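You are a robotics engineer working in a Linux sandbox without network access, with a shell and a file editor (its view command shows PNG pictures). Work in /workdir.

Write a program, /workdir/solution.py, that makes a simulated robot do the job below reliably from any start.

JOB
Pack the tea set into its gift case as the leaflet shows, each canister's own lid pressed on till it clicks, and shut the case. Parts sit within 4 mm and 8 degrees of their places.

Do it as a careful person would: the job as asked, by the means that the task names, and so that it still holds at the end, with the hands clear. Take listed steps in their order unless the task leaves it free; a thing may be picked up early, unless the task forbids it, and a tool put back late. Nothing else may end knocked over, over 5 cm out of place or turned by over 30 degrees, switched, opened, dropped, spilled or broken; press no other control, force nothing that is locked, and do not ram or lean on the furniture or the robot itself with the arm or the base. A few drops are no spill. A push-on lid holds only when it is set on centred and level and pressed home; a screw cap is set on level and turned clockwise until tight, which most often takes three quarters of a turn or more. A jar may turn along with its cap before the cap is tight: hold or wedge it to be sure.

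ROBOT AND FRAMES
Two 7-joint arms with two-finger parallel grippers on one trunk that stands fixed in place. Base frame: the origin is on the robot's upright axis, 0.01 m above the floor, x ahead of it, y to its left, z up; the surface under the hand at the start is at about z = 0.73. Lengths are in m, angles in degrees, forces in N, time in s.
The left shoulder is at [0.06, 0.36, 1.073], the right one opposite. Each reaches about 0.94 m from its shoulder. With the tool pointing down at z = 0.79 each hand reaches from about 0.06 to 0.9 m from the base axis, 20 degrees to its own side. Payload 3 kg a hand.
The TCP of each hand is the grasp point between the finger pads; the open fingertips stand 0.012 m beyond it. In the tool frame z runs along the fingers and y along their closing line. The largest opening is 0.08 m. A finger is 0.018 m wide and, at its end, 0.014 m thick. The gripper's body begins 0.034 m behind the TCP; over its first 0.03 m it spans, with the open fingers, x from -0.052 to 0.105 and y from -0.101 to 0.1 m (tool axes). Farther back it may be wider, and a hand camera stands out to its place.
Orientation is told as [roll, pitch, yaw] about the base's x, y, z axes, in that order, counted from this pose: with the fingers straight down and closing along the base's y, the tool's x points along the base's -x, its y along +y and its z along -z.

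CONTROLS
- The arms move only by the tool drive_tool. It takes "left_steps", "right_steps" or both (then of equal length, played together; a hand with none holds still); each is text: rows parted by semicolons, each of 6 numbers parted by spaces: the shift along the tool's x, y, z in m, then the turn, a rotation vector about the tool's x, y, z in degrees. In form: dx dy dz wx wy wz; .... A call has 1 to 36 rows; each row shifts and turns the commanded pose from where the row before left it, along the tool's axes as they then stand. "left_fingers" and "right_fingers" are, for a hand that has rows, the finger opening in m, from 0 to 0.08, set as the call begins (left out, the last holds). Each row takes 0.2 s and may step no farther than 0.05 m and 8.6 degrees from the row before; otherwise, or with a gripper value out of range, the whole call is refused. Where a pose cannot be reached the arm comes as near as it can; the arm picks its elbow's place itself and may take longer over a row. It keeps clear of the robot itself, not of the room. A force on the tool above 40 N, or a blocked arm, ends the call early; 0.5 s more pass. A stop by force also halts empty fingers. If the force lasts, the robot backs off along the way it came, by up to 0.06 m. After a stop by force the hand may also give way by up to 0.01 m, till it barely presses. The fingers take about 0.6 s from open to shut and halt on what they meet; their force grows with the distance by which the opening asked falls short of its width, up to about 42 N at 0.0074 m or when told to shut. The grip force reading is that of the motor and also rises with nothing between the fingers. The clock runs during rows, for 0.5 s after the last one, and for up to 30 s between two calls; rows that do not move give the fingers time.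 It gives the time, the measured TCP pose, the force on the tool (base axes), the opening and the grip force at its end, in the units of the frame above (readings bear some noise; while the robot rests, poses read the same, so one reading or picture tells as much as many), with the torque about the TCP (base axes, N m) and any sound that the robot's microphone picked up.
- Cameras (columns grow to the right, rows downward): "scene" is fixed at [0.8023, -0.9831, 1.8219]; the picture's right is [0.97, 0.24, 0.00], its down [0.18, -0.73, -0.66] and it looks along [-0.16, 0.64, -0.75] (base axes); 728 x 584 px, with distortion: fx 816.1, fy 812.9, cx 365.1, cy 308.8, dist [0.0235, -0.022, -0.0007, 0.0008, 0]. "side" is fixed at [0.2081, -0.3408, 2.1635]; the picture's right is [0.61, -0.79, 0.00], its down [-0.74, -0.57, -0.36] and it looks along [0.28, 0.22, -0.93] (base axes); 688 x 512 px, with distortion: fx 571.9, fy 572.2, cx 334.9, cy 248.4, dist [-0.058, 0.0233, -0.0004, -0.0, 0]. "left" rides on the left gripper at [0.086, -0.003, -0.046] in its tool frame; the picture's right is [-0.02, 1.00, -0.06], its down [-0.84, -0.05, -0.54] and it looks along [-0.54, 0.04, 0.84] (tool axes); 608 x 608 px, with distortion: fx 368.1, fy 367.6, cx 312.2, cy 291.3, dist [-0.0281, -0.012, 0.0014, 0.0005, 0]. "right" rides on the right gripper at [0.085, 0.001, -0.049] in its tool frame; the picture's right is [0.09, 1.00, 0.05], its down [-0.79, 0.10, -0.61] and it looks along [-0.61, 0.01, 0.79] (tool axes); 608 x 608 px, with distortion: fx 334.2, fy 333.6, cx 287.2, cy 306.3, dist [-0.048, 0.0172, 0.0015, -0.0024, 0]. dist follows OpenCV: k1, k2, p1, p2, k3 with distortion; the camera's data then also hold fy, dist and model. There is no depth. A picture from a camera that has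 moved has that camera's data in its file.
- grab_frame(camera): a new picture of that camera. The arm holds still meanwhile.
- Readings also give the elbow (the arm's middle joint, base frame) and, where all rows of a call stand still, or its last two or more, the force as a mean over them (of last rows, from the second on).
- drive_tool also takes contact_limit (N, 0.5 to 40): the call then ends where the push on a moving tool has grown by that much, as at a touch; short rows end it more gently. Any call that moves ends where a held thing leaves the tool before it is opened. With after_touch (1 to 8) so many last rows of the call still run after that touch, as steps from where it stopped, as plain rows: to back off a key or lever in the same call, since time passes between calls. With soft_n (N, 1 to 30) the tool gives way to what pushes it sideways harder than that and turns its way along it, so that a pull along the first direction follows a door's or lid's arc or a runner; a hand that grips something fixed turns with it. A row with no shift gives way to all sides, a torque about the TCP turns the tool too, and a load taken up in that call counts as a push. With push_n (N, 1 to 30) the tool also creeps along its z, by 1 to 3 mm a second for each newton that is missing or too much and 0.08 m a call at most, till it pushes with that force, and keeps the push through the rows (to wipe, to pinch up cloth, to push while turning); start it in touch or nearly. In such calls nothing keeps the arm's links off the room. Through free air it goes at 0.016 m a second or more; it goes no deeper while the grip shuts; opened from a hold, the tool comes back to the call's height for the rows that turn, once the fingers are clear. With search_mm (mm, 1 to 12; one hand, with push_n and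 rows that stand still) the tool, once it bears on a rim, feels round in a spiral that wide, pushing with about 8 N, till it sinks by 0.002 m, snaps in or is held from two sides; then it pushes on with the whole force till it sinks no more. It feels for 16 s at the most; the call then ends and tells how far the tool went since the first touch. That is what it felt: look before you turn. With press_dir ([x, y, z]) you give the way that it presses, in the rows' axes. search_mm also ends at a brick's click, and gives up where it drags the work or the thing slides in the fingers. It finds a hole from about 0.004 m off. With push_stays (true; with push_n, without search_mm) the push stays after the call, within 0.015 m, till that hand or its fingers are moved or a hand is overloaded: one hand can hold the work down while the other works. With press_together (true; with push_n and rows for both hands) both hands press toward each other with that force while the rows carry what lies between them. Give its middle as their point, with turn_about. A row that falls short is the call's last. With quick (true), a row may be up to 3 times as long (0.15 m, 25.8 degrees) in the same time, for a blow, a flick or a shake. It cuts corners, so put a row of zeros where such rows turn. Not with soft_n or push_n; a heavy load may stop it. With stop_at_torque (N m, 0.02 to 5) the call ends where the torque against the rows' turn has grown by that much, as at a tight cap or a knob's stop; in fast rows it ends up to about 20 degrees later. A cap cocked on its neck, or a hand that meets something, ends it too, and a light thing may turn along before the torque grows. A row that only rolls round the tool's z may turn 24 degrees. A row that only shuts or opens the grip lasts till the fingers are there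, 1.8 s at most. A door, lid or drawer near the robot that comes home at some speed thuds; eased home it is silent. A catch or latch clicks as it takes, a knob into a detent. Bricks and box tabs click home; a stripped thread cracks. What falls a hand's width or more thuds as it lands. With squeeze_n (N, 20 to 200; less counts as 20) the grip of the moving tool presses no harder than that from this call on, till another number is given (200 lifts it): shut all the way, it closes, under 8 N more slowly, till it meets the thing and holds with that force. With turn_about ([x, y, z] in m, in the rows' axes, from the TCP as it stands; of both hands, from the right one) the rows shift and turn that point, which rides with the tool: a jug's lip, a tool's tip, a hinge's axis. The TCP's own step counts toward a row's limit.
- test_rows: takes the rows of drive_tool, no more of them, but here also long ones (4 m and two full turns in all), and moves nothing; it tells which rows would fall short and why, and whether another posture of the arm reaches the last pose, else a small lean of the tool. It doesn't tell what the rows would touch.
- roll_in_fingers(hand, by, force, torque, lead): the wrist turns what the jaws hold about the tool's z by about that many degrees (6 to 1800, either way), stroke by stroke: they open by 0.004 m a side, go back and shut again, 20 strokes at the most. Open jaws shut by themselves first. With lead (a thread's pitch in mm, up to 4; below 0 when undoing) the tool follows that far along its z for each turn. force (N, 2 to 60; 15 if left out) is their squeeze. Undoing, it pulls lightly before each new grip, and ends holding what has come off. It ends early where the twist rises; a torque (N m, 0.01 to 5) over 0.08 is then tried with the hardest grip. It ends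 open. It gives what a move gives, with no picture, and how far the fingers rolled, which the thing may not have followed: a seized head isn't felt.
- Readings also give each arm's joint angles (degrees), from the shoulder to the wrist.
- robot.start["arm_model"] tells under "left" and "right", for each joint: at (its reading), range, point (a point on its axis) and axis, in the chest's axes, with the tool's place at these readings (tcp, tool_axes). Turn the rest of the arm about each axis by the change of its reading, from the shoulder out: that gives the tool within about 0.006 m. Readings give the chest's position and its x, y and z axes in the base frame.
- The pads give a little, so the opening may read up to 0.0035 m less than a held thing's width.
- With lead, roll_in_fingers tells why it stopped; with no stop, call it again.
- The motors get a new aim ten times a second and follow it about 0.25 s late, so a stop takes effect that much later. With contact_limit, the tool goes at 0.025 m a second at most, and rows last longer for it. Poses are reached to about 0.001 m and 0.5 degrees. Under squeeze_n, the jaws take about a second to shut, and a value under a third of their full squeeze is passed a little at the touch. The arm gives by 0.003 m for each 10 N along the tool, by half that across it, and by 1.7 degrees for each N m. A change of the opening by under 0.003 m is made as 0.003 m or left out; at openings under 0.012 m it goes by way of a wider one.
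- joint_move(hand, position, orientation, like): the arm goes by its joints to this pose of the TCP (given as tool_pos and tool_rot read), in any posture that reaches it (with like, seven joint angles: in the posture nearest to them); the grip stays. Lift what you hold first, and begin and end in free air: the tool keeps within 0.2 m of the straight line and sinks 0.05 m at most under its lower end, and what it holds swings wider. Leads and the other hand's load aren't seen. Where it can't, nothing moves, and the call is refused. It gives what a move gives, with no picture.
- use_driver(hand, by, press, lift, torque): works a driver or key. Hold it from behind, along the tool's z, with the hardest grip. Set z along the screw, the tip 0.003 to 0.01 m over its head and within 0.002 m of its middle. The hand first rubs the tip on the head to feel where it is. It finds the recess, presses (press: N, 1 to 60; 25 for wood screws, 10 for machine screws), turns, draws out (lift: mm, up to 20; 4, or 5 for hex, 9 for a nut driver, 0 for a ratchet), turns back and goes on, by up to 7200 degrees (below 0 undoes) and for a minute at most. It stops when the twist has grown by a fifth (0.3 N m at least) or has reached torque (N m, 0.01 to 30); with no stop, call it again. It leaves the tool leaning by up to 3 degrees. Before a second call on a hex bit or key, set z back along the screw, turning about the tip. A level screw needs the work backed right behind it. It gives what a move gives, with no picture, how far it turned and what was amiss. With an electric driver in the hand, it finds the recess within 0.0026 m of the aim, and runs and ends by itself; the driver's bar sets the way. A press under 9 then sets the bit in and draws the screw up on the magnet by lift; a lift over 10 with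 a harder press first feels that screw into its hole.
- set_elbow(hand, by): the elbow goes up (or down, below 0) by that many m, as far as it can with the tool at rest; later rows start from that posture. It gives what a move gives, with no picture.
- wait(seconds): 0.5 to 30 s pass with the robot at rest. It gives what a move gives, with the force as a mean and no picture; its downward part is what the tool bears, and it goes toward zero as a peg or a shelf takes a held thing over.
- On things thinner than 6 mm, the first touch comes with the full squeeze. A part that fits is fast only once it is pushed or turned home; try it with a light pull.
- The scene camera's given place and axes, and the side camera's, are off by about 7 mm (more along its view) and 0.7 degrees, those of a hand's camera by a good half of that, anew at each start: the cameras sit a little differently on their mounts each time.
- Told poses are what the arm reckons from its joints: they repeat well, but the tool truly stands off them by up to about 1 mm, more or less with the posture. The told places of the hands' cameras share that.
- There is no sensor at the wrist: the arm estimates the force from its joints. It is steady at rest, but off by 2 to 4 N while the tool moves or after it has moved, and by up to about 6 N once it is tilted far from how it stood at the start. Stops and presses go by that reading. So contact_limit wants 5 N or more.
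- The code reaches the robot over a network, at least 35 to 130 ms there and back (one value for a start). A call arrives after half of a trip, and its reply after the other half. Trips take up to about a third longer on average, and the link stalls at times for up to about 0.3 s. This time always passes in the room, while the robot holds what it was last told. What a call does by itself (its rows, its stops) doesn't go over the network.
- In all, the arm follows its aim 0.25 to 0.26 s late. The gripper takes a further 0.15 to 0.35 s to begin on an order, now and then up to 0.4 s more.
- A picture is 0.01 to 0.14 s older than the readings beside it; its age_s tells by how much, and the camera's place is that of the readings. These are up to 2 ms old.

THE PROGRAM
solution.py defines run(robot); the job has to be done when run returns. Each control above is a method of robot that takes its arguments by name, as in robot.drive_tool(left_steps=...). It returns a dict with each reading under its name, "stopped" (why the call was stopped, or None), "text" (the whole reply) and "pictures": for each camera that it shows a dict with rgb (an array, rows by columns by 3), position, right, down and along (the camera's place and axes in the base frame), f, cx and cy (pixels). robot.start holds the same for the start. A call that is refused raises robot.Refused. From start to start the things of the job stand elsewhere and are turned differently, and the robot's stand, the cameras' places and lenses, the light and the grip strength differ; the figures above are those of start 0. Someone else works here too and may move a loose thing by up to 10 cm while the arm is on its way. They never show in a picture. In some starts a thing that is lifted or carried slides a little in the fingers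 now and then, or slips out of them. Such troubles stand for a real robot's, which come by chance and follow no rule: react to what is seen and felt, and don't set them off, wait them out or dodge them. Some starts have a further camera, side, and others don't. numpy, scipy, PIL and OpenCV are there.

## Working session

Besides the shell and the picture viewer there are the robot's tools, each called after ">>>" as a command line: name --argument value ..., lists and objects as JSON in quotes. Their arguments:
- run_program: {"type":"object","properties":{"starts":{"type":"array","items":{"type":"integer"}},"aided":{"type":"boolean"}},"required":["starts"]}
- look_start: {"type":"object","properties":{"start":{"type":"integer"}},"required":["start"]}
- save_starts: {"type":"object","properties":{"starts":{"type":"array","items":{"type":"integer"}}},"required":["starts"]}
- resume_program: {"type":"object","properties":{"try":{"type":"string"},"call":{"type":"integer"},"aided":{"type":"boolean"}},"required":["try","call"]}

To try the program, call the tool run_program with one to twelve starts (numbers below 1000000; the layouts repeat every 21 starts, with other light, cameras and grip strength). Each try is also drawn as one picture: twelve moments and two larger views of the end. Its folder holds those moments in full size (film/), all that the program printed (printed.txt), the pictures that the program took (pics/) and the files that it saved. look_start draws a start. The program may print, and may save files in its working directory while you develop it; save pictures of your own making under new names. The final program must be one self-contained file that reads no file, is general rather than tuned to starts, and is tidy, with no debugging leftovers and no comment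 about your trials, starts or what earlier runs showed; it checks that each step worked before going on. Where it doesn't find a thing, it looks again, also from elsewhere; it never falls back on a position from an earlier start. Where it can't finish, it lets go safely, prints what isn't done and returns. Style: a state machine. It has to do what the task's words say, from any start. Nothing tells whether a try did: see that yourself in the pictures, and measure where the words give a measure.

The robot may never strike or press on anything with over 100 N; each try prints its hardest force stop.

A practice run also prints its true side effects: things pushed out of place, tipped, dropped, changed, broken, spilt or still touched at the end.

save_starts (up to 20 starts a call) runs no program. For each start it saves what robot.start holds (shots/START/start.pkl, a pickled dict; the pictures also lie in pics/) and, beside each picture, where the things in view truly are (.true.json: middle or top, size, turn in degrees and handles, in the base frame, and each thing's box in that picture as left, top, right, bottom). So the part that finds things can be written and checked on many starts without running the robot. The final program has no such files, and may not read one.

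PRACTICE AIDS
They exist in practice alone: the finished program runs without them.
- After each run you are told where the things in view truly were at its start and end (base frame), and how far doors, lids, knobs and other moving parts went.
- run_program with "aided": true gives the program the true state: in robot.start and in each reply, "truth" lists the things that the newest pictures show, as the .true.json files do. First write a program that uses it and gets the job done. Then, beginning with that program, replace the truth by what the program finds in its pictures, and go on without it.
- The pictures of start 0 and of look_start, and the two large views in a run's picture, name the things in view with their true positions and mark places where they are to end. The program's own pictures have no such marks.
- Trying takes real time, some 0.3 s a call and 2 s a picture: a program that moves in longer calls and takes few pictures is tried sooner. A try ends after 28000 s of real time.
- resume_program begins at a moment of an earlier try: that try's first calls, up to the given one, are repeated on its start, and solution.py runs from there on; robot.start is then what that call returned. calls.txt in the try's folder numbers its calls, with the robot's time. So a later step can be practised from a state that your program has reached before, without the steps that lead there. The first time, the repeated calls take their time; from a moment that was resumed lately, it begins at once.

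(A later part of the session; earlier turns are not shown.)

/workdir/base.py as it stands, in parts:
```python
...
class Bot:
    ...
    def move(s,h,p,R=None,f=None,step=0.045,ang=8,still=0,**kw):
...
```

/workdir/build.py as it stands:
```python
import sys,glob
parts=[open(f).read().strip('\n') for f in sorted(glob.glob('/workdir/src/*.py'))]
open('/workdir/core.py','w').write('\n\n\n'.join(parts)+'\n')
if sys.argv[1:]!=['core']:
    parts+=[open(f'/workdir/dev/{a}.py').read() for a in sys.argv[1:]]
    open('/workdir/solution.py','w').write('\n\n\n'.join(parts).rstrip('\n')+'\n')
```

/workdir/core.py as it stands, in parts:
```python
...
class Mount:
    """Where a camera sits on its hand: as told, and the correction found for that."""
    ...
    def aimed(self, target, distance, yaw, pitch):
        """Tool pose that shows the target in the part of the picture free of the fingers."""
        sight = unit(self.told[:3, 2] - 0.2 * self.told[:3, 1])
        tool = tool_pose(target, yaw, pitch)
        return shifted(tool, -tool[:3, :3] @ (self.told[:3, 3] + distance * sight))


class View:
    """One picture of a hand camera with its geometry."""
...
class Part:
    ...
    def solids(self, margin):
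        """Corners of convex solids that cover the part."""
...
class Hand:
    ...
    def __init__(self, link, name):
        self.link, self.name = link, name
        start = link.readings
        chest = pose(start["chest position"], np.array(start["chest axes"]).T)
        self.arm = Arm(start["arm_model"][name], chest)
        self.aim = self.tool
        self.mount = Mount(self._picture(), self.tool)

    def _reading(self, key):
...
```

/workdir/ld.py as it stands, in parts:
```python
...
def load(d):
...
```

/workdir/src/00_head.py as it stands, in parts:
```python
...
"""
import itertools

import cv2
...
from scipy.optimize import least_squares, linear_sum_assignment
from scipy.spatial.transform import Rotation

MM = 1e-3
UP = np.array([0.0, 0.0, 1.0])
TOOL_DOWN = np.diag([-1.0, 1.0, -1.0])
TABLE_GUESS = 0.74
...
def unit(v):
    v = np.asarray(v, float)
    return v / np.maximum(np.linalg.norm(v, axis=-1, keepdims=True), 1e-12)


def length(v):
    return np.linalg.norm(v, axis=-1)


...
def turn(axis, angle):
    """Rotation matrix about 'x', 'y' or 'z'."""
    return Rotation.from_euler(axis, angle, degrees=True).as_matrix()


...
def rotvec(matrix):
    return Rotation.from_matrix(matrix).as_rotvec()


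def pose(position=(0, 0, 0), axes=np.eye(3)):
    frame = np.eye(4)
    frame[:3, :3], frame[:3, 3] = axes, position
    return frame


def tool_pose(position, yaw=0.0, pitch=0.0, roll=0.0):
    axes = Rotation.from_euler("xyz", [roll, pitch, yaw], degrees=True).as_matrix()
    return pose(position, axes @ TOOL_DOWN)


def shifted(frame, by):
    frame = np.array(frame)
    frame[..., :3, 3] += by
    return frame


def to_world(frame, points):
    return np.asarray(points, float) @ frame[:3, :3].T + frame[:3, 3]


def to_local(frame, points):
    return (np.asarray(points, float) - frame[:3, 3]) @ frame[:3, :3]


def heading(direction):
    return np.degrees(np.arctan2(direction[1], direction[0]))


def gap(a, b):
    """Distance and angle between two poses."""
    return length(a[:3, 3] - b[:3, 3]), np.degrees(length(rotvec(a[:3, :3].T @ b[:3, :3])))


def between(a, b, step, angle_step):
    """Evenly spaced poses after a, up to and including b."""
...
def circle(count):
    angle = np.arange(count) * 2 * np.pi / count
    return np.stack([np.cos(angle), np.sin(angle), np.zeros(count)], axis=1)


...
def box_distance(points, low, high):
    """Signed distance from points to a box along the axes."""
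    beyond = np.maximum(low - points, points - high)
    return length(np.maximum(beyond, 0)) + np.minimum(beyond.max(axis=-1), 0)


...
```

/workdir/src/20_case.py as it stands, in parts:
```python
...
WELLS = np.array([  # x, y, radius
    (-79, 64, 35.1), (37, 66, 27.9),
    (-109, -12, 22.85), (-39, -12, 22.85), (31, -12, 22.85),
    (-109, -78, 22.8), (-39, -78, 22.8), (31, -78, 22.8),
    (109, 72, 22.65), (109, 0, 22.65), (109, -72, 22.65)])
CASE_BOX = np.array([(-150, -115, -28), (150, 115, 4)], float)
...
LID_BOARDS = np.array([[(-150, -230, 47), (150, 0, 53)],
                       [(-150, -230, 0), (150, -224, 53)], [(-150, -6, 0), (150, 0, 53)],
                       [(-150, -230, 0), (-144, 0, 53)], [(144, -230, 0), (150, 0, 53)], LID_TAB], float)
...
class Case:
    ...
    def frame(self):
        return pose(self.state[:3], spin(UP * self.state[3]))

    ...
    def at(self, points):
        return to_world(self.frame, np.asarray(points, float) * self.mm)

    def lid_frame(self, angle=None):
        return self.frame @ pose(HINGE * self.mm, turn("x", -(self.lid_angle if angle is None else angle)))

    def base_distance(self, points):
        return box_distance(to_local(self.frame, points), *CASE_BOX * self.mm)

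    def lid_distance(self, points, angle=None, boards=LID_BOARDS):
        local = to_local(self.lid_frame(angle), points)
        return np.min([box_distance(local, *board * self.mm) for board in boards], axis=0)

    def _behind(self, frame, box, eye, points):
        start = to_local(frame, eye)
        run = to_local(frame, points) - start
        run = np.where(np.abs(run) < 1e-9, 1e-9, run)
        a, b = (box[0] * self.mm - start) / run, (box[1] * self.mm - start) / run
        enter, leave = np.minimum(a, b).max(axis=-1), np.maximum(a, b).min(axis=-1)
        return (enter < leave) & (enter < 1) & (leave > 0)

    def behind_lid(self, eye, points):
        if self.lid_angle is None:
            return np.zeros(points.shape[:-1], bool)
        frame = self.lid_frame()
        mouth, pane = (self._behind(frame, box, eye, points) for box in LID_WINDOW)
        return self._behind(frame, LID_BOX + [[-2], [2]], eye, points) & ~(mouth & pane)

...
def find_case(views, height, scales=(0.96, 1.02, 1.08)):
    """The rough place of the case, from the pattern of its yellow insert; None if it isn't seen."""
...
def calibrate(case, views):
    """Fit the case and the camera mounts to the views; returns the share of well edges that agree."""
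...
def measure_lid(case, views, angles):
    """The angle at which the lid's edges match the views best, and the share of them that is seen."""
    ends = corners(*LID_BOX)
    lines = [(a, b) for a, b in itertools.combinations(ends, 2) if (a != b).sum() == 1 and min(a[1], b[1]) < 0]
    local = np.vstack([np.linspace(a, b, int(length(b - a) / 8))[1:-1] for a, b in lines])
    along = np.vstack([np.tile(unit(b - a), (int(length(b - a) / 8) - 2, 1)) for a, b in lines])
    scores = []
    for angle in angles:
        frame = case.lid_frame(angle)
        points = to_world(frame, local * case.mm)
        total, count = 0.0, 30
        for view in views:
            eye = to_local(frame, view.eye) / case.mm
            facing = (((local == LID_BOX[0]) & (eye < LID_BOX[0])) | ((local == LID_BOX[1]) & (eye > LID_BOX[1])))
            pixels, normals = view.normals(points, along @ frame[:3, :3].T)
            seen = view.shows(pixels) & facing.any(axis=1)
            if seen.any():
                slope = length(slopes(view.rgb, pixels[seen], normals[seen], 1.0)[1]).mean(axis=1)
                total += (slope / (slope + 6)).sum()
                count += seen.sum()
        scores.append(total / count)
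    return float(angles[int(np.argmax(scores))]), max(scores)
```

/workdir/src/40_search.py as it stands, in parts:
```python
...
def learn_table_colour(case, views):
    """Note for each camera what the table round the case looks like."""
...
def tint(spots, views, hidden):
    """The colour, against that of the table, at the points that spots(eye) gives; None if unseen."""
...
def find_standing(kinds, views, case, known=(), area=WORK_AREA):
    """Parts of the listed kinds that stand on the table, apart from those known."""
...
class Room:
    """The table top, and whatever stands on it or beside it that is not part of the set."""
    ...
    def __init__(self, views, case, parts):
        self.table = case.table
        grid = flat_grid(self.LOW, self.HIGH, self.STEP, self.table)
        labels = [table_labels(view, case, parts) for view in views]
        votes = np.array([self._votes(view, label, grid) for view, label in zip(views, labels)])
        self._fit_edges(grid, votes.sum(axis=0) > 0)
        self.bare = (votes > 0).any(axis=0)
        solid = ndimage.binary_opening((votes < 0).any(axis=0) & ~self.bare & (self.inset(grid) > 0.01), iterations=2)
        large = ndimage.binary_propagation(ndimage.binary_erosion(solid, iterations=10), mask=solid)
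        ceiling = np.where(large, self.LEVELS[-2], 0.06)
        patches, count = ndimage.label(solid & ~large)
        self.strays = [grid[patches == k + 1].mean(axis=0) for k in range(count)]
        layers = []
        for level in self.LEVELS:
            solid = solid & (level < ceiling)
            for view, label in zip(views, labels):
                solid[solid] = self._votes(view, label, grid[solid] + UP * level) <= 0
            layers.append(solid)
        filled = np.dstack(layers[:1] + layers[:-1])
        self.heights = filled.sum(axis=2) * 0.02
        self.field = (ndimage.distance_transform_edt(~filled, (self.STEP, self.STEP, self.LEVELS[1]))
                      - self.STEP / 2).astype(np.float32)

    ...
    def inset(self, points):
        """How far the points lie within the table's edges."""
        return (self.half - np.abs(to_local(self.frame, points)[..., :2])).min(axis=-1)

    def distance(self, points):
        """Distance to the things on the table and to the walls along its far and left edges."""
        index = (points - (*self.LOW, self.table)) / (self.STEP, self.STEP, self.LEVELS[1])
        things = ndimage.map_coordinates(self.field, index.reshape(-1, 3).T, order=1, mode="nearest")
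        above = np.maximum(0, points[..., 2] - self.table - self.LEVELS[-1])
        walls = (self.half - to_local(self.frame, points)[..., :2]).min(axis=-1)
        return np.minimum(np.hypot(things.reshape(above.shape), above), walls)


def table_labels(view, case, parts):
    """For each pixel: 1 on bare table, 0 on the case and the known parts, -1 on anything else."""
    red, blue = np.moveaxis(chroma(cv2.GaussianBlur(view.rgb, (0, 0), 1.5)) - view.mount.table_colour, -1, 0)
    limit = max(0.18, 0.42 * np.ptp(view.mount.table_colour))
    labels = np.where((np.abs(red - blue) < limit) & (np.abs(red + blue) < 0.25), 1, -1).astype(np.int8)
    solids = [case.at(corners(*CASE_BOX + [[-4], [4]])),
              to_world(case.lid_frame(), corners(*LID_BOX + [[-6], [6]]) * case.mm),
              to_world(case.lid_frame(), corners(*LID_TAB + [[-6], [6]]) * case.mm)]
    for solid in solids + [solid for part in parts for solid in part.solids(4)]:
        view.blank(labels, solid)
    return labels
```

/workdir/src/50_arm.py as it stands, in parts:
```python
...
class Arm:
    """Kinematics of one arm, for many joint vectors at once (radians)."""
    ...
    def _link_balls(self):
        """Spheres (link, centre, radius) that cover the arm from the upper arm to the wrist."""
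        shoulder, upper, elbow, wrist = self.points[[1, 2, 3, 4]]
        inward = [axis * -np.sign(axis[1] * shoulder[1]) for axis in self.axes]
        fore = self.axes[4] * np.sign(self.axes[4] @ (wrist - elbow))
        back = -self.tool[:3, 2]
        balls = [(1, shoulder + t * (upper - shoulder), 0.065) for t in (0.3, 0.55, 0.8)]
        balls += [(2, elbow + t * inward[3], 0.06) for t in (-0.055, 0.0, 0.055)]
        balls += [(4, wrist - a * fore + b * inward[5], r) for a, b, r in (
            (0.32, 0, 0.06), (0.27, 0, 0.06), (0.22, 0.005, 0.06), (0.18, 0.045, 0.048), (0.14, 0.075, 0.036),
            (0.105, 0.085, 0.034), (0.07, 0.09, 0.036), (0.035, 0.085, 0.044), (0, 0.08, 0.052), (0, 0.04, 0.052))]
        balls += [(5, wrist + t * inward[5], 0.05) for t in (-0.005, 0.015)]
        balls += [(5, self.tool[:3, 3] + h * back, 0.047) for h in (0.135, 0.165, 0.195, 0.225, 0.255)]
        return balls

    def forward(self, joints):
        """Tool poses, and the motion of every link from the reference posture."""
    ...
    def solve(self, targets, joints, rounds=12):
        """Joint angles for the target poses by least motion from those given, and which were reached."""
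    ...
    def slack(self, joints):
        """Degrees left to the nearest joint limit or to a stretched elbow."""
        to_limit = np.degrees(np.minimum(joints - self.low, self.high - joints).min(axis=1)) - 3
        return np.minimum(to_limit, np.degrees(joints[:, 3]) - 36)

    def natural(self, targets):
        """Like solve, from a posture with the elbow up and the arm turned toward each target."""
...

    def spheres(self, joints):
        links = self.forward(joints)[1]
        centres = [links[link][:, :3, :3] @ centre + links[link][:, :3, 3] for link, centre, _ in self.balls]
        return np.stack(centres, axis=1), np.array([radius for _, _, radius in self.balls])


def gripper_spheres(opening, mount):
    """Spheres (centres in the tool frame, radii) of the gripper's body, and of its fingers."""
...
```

View /workdir/view/a.png

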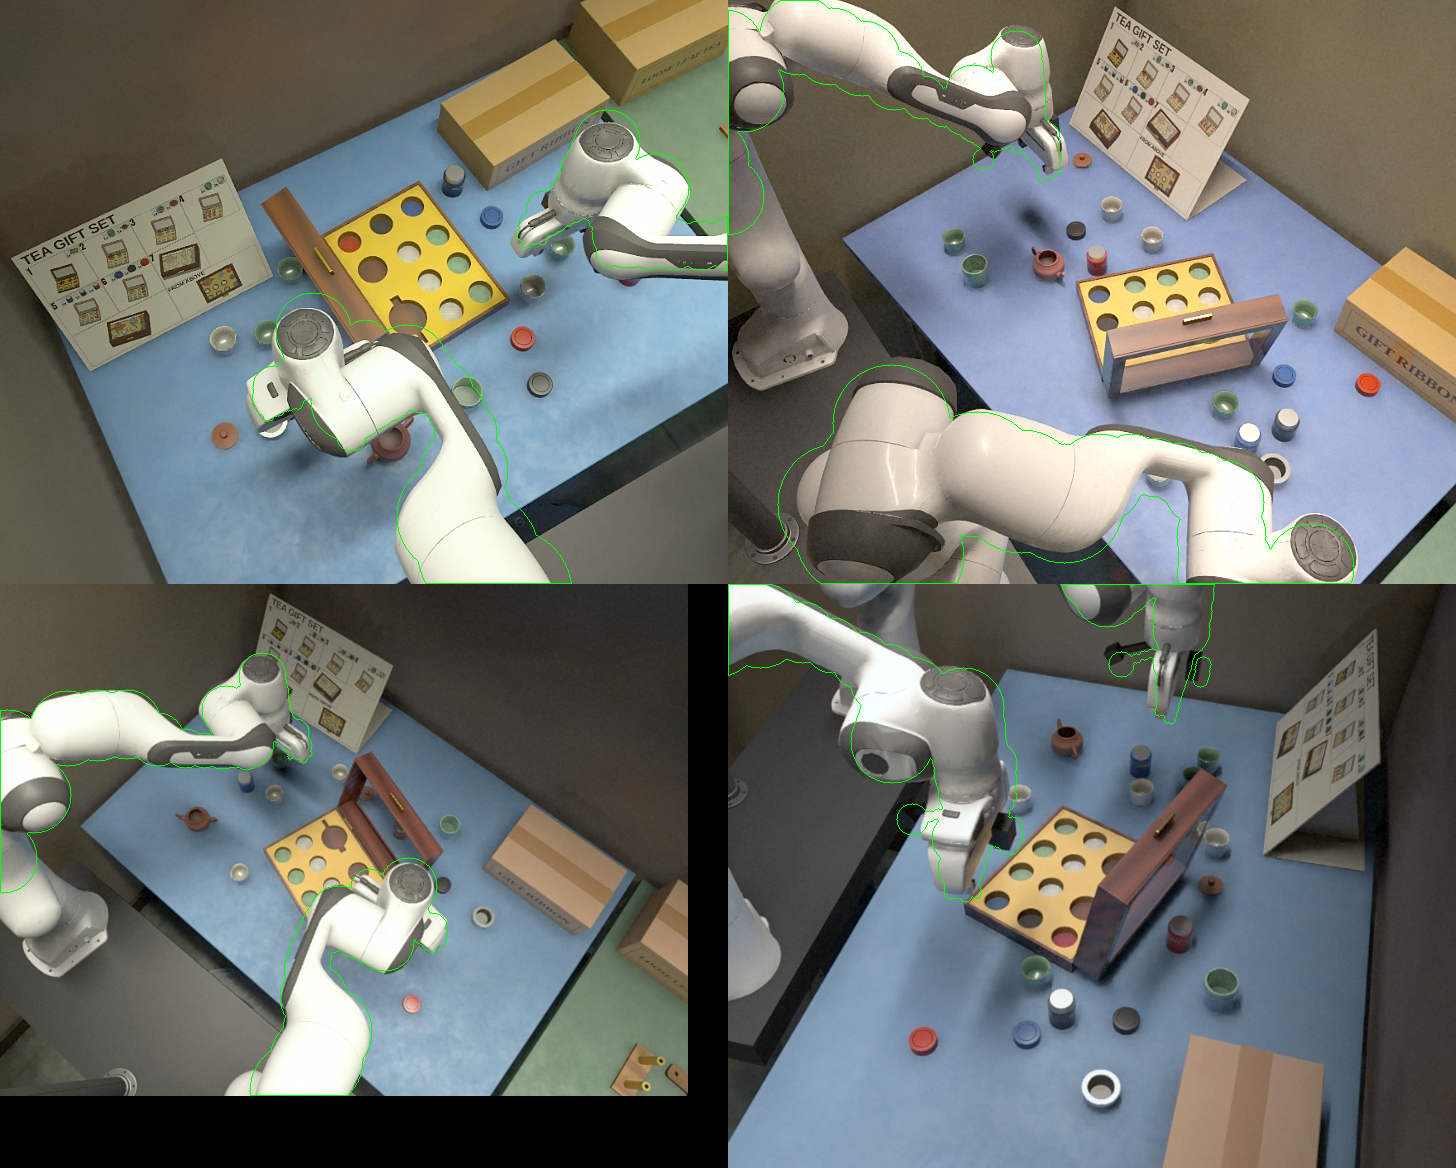

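```bash
cd /workdir
python3 - <<'E'
s=open('src/50_arm.py').read()
s=s.replace("for t in (-0.005, 0.015)]","for t in (-0.012, 0.015)]").replace("np.degrees(joints[:, 3]) - 36)","np.degrees(joints[:, 3]) - 34)")
s=s.replace('''    def spheres(self, joints):
        links = self.forward(joints)[1]
''','''    def spheres(self, links):
''')
open('src/50_arm.py','w').write(s)

s=open('src/00_head.py').read()
s=s.replace("import itertools\n","import copy\nimport itertools\n")
s=s.replace('''def length(v):
    return np.linalg.norm(v, axis=-1)
''','''def length(v):
    return np.sqrt(np.einsum("...i,...i", v, v))
''')
s=s.replace('''def to_local(''','''def carried(frames, points):
    """The points as each of many frames carries them."""
    return points @ frames[:, :3, :3].transpose(0, 2, 1) + frames[:, None, :3, 3]


def to_local(''')
s=s.replace('''    return length(np.maximum(beyond, 0)) + np.minimum(beyond.max(axis=-1), 0)''','''    deepest = np.maximum(np.maximum(beyond[..., 0], beyond[..., 1]), beyond[..., -1])
    return length(np.maximum(beyond, 0)) + np.minimum(deepest, 0)''')
s=s.replace("from scipy.spatial.transform","from scipy.spatial.distance import cdist\nfrom scipy.spatial.transform")
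open('src/00_head.py','w').write(s)

s=open('src/20_case.py').read()
a=s.index('    def lid_distance('); b=s.index('    def _behind(')
s=s[:a]+'''    def distance(self, points):
        """Distance to the lid and to the walls round the insert."""
        local = to_local(self.lid_frame(), points) / self.mm
        to_lid = box_distance(local, LID_BOARDS.min(axis=(0, 1)), LID_BOARDS.max(axis=(0, 1)))
        near = to_lid < 90
        to_lid[near] = np.min([box_distance(local[near], *board) for board in LID_BOARDS], axis=0)
        local = to_local(self.frame, points) / self.mm
        across = np.stack([box_distance(local[..., :2], *CASE_BOX[:, :2]), local[..., 2]], axis=-1)
        return np.minimum(to_lid, box_distance(across, (-5, CASE_BOX[0, 2]), (0, CASE_BOX[1, 2]))) * self.mm

    def moved(self, frame):
        other = Case(frame[:3, 3], heading(frame[:, 0]), self.state[4])
        other.lid_angle = self.lid_angle
        return other

'''+s[b:]
open('src/20_case.py','w').write(s)
E
cat > src/60_hand.py <<'E'
class Trouble(Exception):
    """A step did not go as it should."""


class Link:
    """The robot, and its latest readings."""

    def __init__(self, robot):
        self.robot = robot
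        self.readings = robot.start
        self.sounds = ""

    def call(self, control, **arguments):
        self.readings = getattr(self.robot, control)(**arguments)
        self.sounds += str(self.readings.get("heard") or "")
        return self.readings["stopped"]


class Hand:
    """One arm with its gripper and camera."""

    def __init__(self, link, name):
        self.link, self.name = link, name
        start = link.readings
        chest = pose(start["chest position"], np.array(start["chest axes"]).T)
        self.arm = Arm(start["arm_model"][name], chest)
        self.side = np.sign(self.arm.shoulder[1])
        self.rest_pose = tool_pose((0.33, self.arm.shoulder[1], 1.2))
        self.mount = Mount(self._picture(), self.tool)
        self.load = None  # what the fingers hold, as a part in the tool's frame

    def _reading(self, key):
        return np.array(self.link.readings[f"{self.name}_{key}"], float)

    def _picture(self):
        return self.link.robot.grab_frame(camera=self.name)["pictures"][self.name]

    @property
    def tool(self):
        roll, pitch, yaw = self._reading("tool_rot")
        return tool_pose(self._reading("tool_pos"), yaw, pitch, roll)

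    @property
    def joints(self):
        return np.radians(self._reading("joint angles"))

    @property
    def opening(self):
        return float(self._reading("opening"))

    @property
    def force(self):
        return self._reading("ft_force")

    def look(self):
        return View(self._picture(), self.mount, self.opening)

    def follow(self, waypoints, step=0.025, fingers=None, rest=0, **options):
        """Drive through the poses and rest for so many rows; returns why it was stopped, or None."""
        poses = [self.tool]
        for waypoint in waypoints:
            poses += between(poses[-1], waypoint, step, min(8.0, 400 * step))
        poses += poses[-1:] * rest
        if fingers is not None:
            options[f"{self.name}_fingers"] = float(np.clip(fingers, 0, 0.08))
        moves = [np.linalg.inv(a) @ b for a, b in zip(poses, poses[1:])]
        rows = [" ".join(f"{v:.6f}" for v in (*move[:3, 3], *np.degrees(rotvec(move[:3, :3])))) for move in moves]
        for first in range(0, len(rows), 36):
            options[f"{self.name}_steps"] = "; ".join(rows[first:first + 36])
            stopped = self.link.call("drive_tool", **options)
            if stopped:
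                return stopped
        return None

    def swing(self, target, joints):
        """Go to a pose by the joints, in the posture given; returns why it was stopped, or None."""
        roll_pitch_yaw = Rotation.from_matrix(target[:3, :3] @ TOOL_DOWN).as_euler("xyz", degrees=True)
        try:
            return self.link.call("joint_move", hand=self.name, position=target[:3, 3].tolist(),
                                  orientation=roll_pitch_yaw.tolist(), like=np.degrees(joints).tolist())
        except self.link.robot.Refused:
            way = self.arm.forward(np.linspace(self.joints, joints, 12)[1:-1])[0]
            stopped = self.follow([*way, target], step=0.04)
            return stopped or ("out of reach" if gap(self.tool, target)[0] > 0.005 else None)
E
cat > src/65_scene.py <<'E'
# ---------------------------------------------------------------- free space

JOINT_LEVERS = np.array([0.7, 0.7, 0.45, 0.5, 0.2, 0.22, 0.11])


class Scene:
    """All that is known of the work place."""

    def __init__(self, hands, case, room, parts=()):
        self.hands, self.case, self.room, self.parts = hands, case, room, list(parts)

    def but(self, **changes):
        other = copy.copy(self)
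        vars(other).update(changes)
        return other

    def without(self, *parts):
        return self.but(parts=[part for part in self.parts if part not in parts])

    def hides(self, eye, points):
        hidden = self.case.hides(eye, points)
        for part in self.parts:
            hidden |= part.hides(eye, points)
        return hidden

    def ground(self, points):
        """The height of the table or the insert under each point."""
        local = to_local(self.case.frame, points)[..., :2]
        return np.where((np.abs(local) < CASE_BOX[1, :2] * self.case.mm).all(axis=-1),
                        self.case.state[2], self.case.table)

    def distance(self, points):
        nearest = np.minimum(self.case.distance(points), self.room.distance(points))
        for part in self.parts:
            near = length(points - part.foot) < 0.16
            if near.any():
                nearest[near] = np.minimum(nearest[near], part.distance(points[near]))
        return nearest

    def other_arm(self, hand):
        """Spheres round the other arm in its resting pose."""
        other, = (each for each in self.hands if each is not hand)
        return other.rest_spheres

    def clearance(self, hand, joints, opening, target=None, load=None):
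        """The narrowest gap round the arm in each posture; the fingers may touch the target and its ground."""
        tools, links = hand.arm.forward(joints)
        (body, body_radii), (fingers, finger_radii) = gripper_spheres(opening, hand.mount)
        arm, arm_radii = hand.arm.spheres(links)
        held = np.vstack(list(load.solids(0))) if load else np.zeros((0, 3))
        centres = np.hstack([arm, carried(tools, np.vstack([body, held, fingers]))])
        radii = np.concatenate([arm_radii + 0.01, body_radii + 0.001, np.full(len(held), 0.004), finger_radii])
        nearest = self.distance(centres)
        strict = np.s_[:, :-len(fingers)] if target else np.s_[:]
        nearest[strict] = np.minimum(nearest[strict], centres[strict][..., 2] - self.ground(centres[strict]))
        if target:
            nearest[strict] = np.minimum(nearest[strict], target.distance(centres[strict]) + 0.002)
        balls, ball_radii = self.other_arm(hand)
        across = np.abs(centres[..., 1] + hand.arm.shoulder[1]) < 0.3
        nearest[across] = np.minimum(nearest[across], (cdist(centres[across], balls) - ball_radii).min(axis=1))
        return (nearest - radii).min(axis=1)


def find_route(scene, hand, goal):
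    """Postures through which the arm gets to the goal posture by straight joint moves; None if there are none."""
    arm, start = hand.arm, hand.joints

    def span(a, b):
        return length((a - b) * JOINT_LEVERS)

    def gaps(joints):
        return scene.clearance(hand, joints.reshape(-1, 7), hand.opening, load=hand.load).reshape(joints.shape[:-1])

    def free(a, b, margin, count=None):
        count = count or int(span(a, b).max() / 0.012) + 3
        way = np.linspace(a, b, count + 1)
        needed = np.minimum(margin, np.minimum(start_gap + 0.2 * span(way, start), goal_gap + 0.2 * span(way, goal)))
        tcp = arm.forward(way.reshape(-1, 7))[0][:, :3, 3].reshape(count + 1, -1, 3)
        direct = (length(tcp - np.linspace(tcp[0], tcp[-1], count + 1)) < 0.18) & (
            tcp[..., 2] > tcp[[0, -1], :, 2].min(axis=0) - 0.04)
        return ((gaps(way) > needed - 0.003) & direct).all(axis=0)

    def stations(joints, margin):
        tool = arm.forward(joints[None])[0][0]
        inward = unit((arm.shoulder - tool[:3, 3]) * (1, 1, 0))
        asides = [np.zeros(3), 0.2 * inward, *(0.08 * circle(6) @ turn("z", -heading(inward)))]
        poses = [shifted(tool, aside + UP * rise) for rise in (0, 0.05, 0.11, 0.19, 0.28, 0.36) for aside in asides
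                 if tool[2, 3] + rise < scene.case.table + 0.55 or rise == 0]
        postures, reached = arm.solve(np.array(poses[1:]), joints)
        postures = postures[reached]
        if len(postures):
            postures = postures[free(np.broadcast_to(joints, postures.shape), postures, margin)]
        return np.vstack([joints, postures])

    start_gap, goal_gap = gaps(np.array([start, goal]))
    for margin in (0.025, 0.008):
        if free(start[None], goal[None], margin)[0]:
            return [goal]
        pairs = np.array(list(itertools.product(stations(start, margin), stations(goal, margin))))
        legs = np.array([span(start, pairs[:, 0]), span(pairs[:, 0], pairs[:, 1]), span(pairs[:, 1], goal)])
        pairs = pairs[np.argsort((legs + 0.08 * (legs > 0)).sum(axis=0))]
        for first in range(0, len(pairs), 40):
            batch = pairs[first:first + 40]
            for a, b in batch[free(batch[:, 0], batch[:, 1], margin, 7)]:
                if free(a[None], b[None], margin)[0]:
                    return [via for via in (a, b) if span(via, start) > 0 and span(via, goal) > 0] + [goal]
    return None


def viewpoint(scene, hand, target, distances, yaw, pitch=0):
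    """A free tool pose and posture with a clear sight of the target, as near to the yaw and pitch as can be."""
    choices = sorted(itertools.product(range(len(distances)), range(-180, 180, 15), (-15, 0, 15, 30, 45)),
                     key=lambda choice: 40 * choice[0] + abs(choice[1]) + 1.5 * abs(choice[2] - pitch))
    poses = np.array([hand.mount.aimed(target, distances[k], yaw + off, lean) for k, off, lean in choices])
    postures, reached = hand.arm.natural(poses)
    poses, postures = poses[reached], postures[reached]
    around = target + 0.03 * circle(6)
    if len(poses):
        clear = scene.clearance(hand, postures, 0.08) > 0.025
        for tool, joints in zip(poses[clear], postures[clear]):
            if not scene.case.behind_lid(to_world(tool, hand.mount.told[:3, 3]), around).any():
                return tool, joints
    return None
E
python3 - <<'E'
s=open('/workdir/src/60_hand.py').read()
s=s.replace('''        self.mount = Mount(self._picture(), self.tool)
''','''        self.rest_joints = self.arm.natural(self.rest_pose[None])[0][0]
        centres, radii = self.arm.spheres(self.arm.forward(self.rest_joints[None])[1])
        self.rest_spheres = (np.vstack([centres[0], self.arm.shoulder, to_world(self.rest_pose, -0.07 * UP)]),
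                             np.concatenate([radii, [0.12, 0.12]]) + 0.02)
        self.mount = Mount(self._picture(), self.tool)
''')
open('/workdir/src/60_hand.py','w').write(s)
s=open('/workdir/src/65_scene.py').read()
a=s.index('    def other_arm'); b=s.index('    def clearance')
s=s[:a]+s[b:]
s=s.replace("self.other_arm(hand)","next(other.rest_spheres for other in self.hands if other is not hand)")
open('/workdir/src/65_scene.py','w').write(s)
E
cat > src/80_worker.py <<'E'
# ---------------------------------------------------------------- looking round

# Poses of the left hand for a view over the whole table: x, y, z, yaw, pitch.  The right hand mirrors them.
SURVEY = [(0.40, 0.30, 1.16, 0, 20), (0.50, 0.36, 1.16, 85, 0), (0.68, 0.32, 1.15, 15, 0),
          (0.80, 0.29, 1.14, -120, 12), (0.66, 0.05, 1.15, -20, 0), (0.42, 0.05, 1.16, 0, 20)]
TEA_SET = ["teapot", "beaker", "clay lid", "strainer"] + ["cup"] * 6 + ["canister"] * 3 + ["lid"] * 3


class Surveyor:
    """Moves the hands about and keeps the scene up to date."""

    def __init__(self, robot):
        self.link = Link(robot)
        self.hands = [Hand(self.link, name) for name in ("left", "right")]
        self.scene = None

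    def travel(self, hand, target, joints):
        """Bring the hand to a pose in free air, with the other one resting."""
        for other in self.hands:
            if other is not hand and target is not hand.rest_pose:
                self.rest(other)
        route = find_route(self.scene, hand, joints) if self.scene else [joints]
        if route is None:
            raise Trouble(f"no free way for the {hand.name} arm")
        for tool, posture in zip([*hand.arm.forward(np.array(route))[0][:-1], target], route):
            stopped = hand.swing(tool, posture)
            if stopped:
                raise Trouble(f"the {hand.name} arm was stopped: {stopped}")

    def rest(self, hand):
        distance, angle = gap(hand.tool, hand.rest_pose)
        if distance > 0.01 or angle > 5:
            self.travel(hand, hand.rest_pose, hand.rest_joints)

    def look_at(self, hand, target, distances, yaw, pitch=0):
        """A list with one view of the target, or an empty one if the hand can't get a sight of it."""
        stand = viewpoint(self.scene, hand, target, distances, yaw, pitch)
        if stand is None:
            return []
        self.travel(hand, *stand)
        return [hand.look()]

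    def nearest_hand(self, point):
        return min(self.hands, key=lambda hand: length(hand.arm.shoulder - point))

    def overview(self, swivel=0):
        views = []
        for hand in self.hands:
            poses = np.array([tool_pose((x, hand.side * y, z), hand.side * (yaw + swivel), pitch)
                              for x, y, z, yaw, pitch in SURVEY])
            postures, reached = hand.arm.natural(poses)
            for tool, joints in zip(poses[reached], postures[reached]):
                if not self.scene or self.scene.clearance(hand, joints[None], 0.08)[0] > 0.01:
                    self.travel(hand, tool, joints)
                    views.append(hand.look())
        return views

    def first_look(self):
        """Find the case, calibrate both cameras on it and map the table; returns the views taken."""
        for hand in self.hands:
            hand.follow([shifted(hand.tool, UP * max(0.0, 1.15 - hand.tool[2, 3]))], step=0.04, fingers=0.08)
        for hand in sorted(self.hands, key=lambda hand: -hand.side * hand.tool[1, 3]):
            self.rest(hand)
        views = []
        for swivel in (0, -30, 30):
            views += self.overview(swivel)
            case = find_case(views, TABLE_GUESS - CASE_BOX[0, 2] * MM)
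            if case and calibrate(case, views) > 0.4:
                break
        else:
            raise Trouble("the open case is nowhere to be seen")
        case.lid_angle = measure_lid(case, views, np.arange(85, 135, 0.5))
        learn_table_colour(case, views)
        self.scene = Scene(self.hands, case, Room(views, case, []))
        for hand in self.hands[::-1]:
            for yaw, distance, pitch in ((0, 0.3, 0), (90, 0.25, 15), (180, 0.3, 0), (270, 0.4, 30)):
                views += self.look_at(hand, case.at((0, -20, 0)), (distance, distance + 0.1), case.yaw + yaw, pitch)
        if calibrate(case, views) < 0.6:
            raise Trouble("the wells of the case don't show as they should")
        case.lid_angle = measure_lid(case, views, case.lid_angle + np.arange(-3, 3, 0.2))
        return views

    def find_parts(self, views):
        """Find the parts that are not packed yet, looking again from elsewhere while some are missing."""
        scene, case = self.scene, self.scene.case
        packed, visited = [part for part in scene.parts if part.packed], []
        wanted = list(TEA_SET)
        for part in packed:
            wanted.remove(part.kind)
        for _ in range(6):
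            scene.parts = packed + find_standing(wanted, views, case)
            scene.room = Room(views, case, scene.parts)
            spots = [spot for spot in scene.room.doubts if all(length(spot - other) > 0.06 for other in visited)]
            if len(scene.parts) == len(TEA_SET) or not spots:
                break
            for spot in spots[:2]:
                visited.append(spot)
                hand = self.nearest_hand(spot)
                for aside in (-70, 70):
                    views += self.look_at(hand, spot, (0.25, 0.35, 0.45), heading(spot - hand.arm.shoulder) + aside)
E
python3 - <<'E'
s=open('/workdir/src/20_case.py').read()
s=s.replace("    return float(angles[int(np.argmax(scores))]), max(scores)","    return float(angles[int(np.argmax(scores))])").replace("match the views best, and the share of them that is seen.","match the views best.")
open('/workdir/src/20_case.py','w').write(s)
s=open('/workdir/src/40_search.py').read()
s=s.replace('''        patches, count = ndimage.label(solid & ~large)
        self.strays = [grid[patches == k + 1].mean(axis=0) for k in range(count)]
''','''        inner = self.inset(grid) > 0.03
        unseen = ((votes != 0).sum(axis=0) < 2) & inner & ~large & (case.base_distance(grid) > 0.02)
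        self.strays = patch_middles(grid, solid & ~large & inner)
        self.doubts = self.strays + patch_middles(grid, ndimage.binary_erosion(unseen, iterations=5))
''')
s=s.replace('''def table_labels(''','''def patch_middles(grid, mask):
    """The middles of the mask's patches, the largest first."""
    patches, count = ndimage.label(mask)
    cells = [grid[patches == k + 1] for k in range(count)]
    return [patch.mean(axis=0) for patch in sorted(cells, key=len, reverse=True)]


def table_labels(''')
open('/workdir/src/40_search.py','w').write(s)
E
cat > dev/survey.py <<'E'
def run(robot):
    import pickle,time
    t=time.process_time()
    w=Surveyor(robot); views=w.first_look(); t1=time.process_time(); w.find_parts(views); s=w.scene
    pickle.dump(dict(case=vars(s.case),room={k:v for k,v in vars(s.room).items()},parts=[(p.kind,p.frame,p.score,tint(p.colour_spots,views,s.without(p).hides)) for p in s.parts],
      floors=[tint(lambda eye:s.case.at(circle(12)*8+(x,y,-20)),[v for v in views if unit(v.eye-s.case.at((x,y,0)))[2]>0.85],s.case.behind_lid) for x,y,_ in WELLS],
      mounts={h.name:vars(h.mount) for h in w.hands}),open('scene.pkl','wb'))
    print(len(views),len(s.parts),round(t1-t),round(time.process_time()-t1))
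E
python3 build.py survey rec
```

```text
(no output)
```

>>> run_program --starts '[11]' --aided true

```text
start 11: the program ran to its end; ended at 104 s after 57 calls; force stops 0; side effects: none; picture: runs/010_start11/film.png
truly, at the start (base frame, m): wooden gift case middle [0.538, 0.291, 0.765], turned -8.0 degrees; small clay teapot middle [0.583, 0.783, 0.772], turned -94.0 degrees; small clay lid middle [0.48, 0.021, 0.761], turned 42.0 degrees; green serving beaker middle [0.848, 0.249, 0.776], turned -158.0 degrees; tea strainer middle [0.668, 0.604, 0.762], turned -65.0 degrees; white tasting cup middle [0.543, 0.564, 0.769], turned -162.0 degrees; white tasting cup middle [0.823, 0.348, 0.769], turned -171.0 degrees; white tasting cup middle [0.755, 0.486, 0.769], turned -62.0 degrees; green tasting cup middle [0.85, 0.44, 0.769], turned -112.0 degrees; green tasting cup middle [0.547, 0.097, 0.769], turned 0.0 degrees; green tasting cup middle [0.275, 0.532, 0.769], turned -130.0 degrees; red tea canister middle [0.662, 0.06, 0.778], turned 168.0 degrees; black tea canister middle [0.926, 0.258, 0.778], turned 148.0 degrees; blue tea canister middle [0.604, -0.081, 0.778], turned -12.0 degrees; red canister lid middle [0.773, -0.039, 0.757], turned 22.0 degrees; black canister lid middle [0.8, 0.082, 0.757], turned -85.0 degrees
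truly, at the end (base frame, m): wooden gift case middle [0.538, 0.291, 0.765], turned -8.0 degrees; small clay teapot middle [0.583, 0.783, 0.772], turned -94.0 degrees; small clay lid middle [0.48, 0.021, 0.761], turned 42.0 degrees; green serving beaker middle [0.848, 0.249, 0.776], turned -158.0 degrees; tea strainer middle [0.668, 0.604, 0.762], turned -65.0 degrees; white tasting cup middle [0.543, 0.564, 0.769], turned -162.0 degrees; white tasting cup middle [0.823, 0.348, 0.769], turned -171.0 degrees; white tasting cup middle [0.755, 0.486, 0.769], turned -62.0 degrees; green tasting cup middle [0.85, 0.44, 0.769], turned -112.0 degrees; green tasting cup middle [0.547, 0.097, 0.769], turned 0.0 degrees; green tasting cup middle [0.275, 0.532, 0.769], turned -130.0 degrees; red tea canister middle [0.662, 0.06, 0.778], turned 168.0 degrees; black tea canister middle [0.926, 0.258, 0.778], turned 148.0 degrees; blue tea canister middle [0.604, -0.081, 0.778], turned -12.0 degrees; red canister lid middle [0.773, -0.039, 0.757], turned 22.0 degrees; black canister lid middle [0.8, 0.082, 0.757], turned -85.0 degrees
24 16 12 19
```

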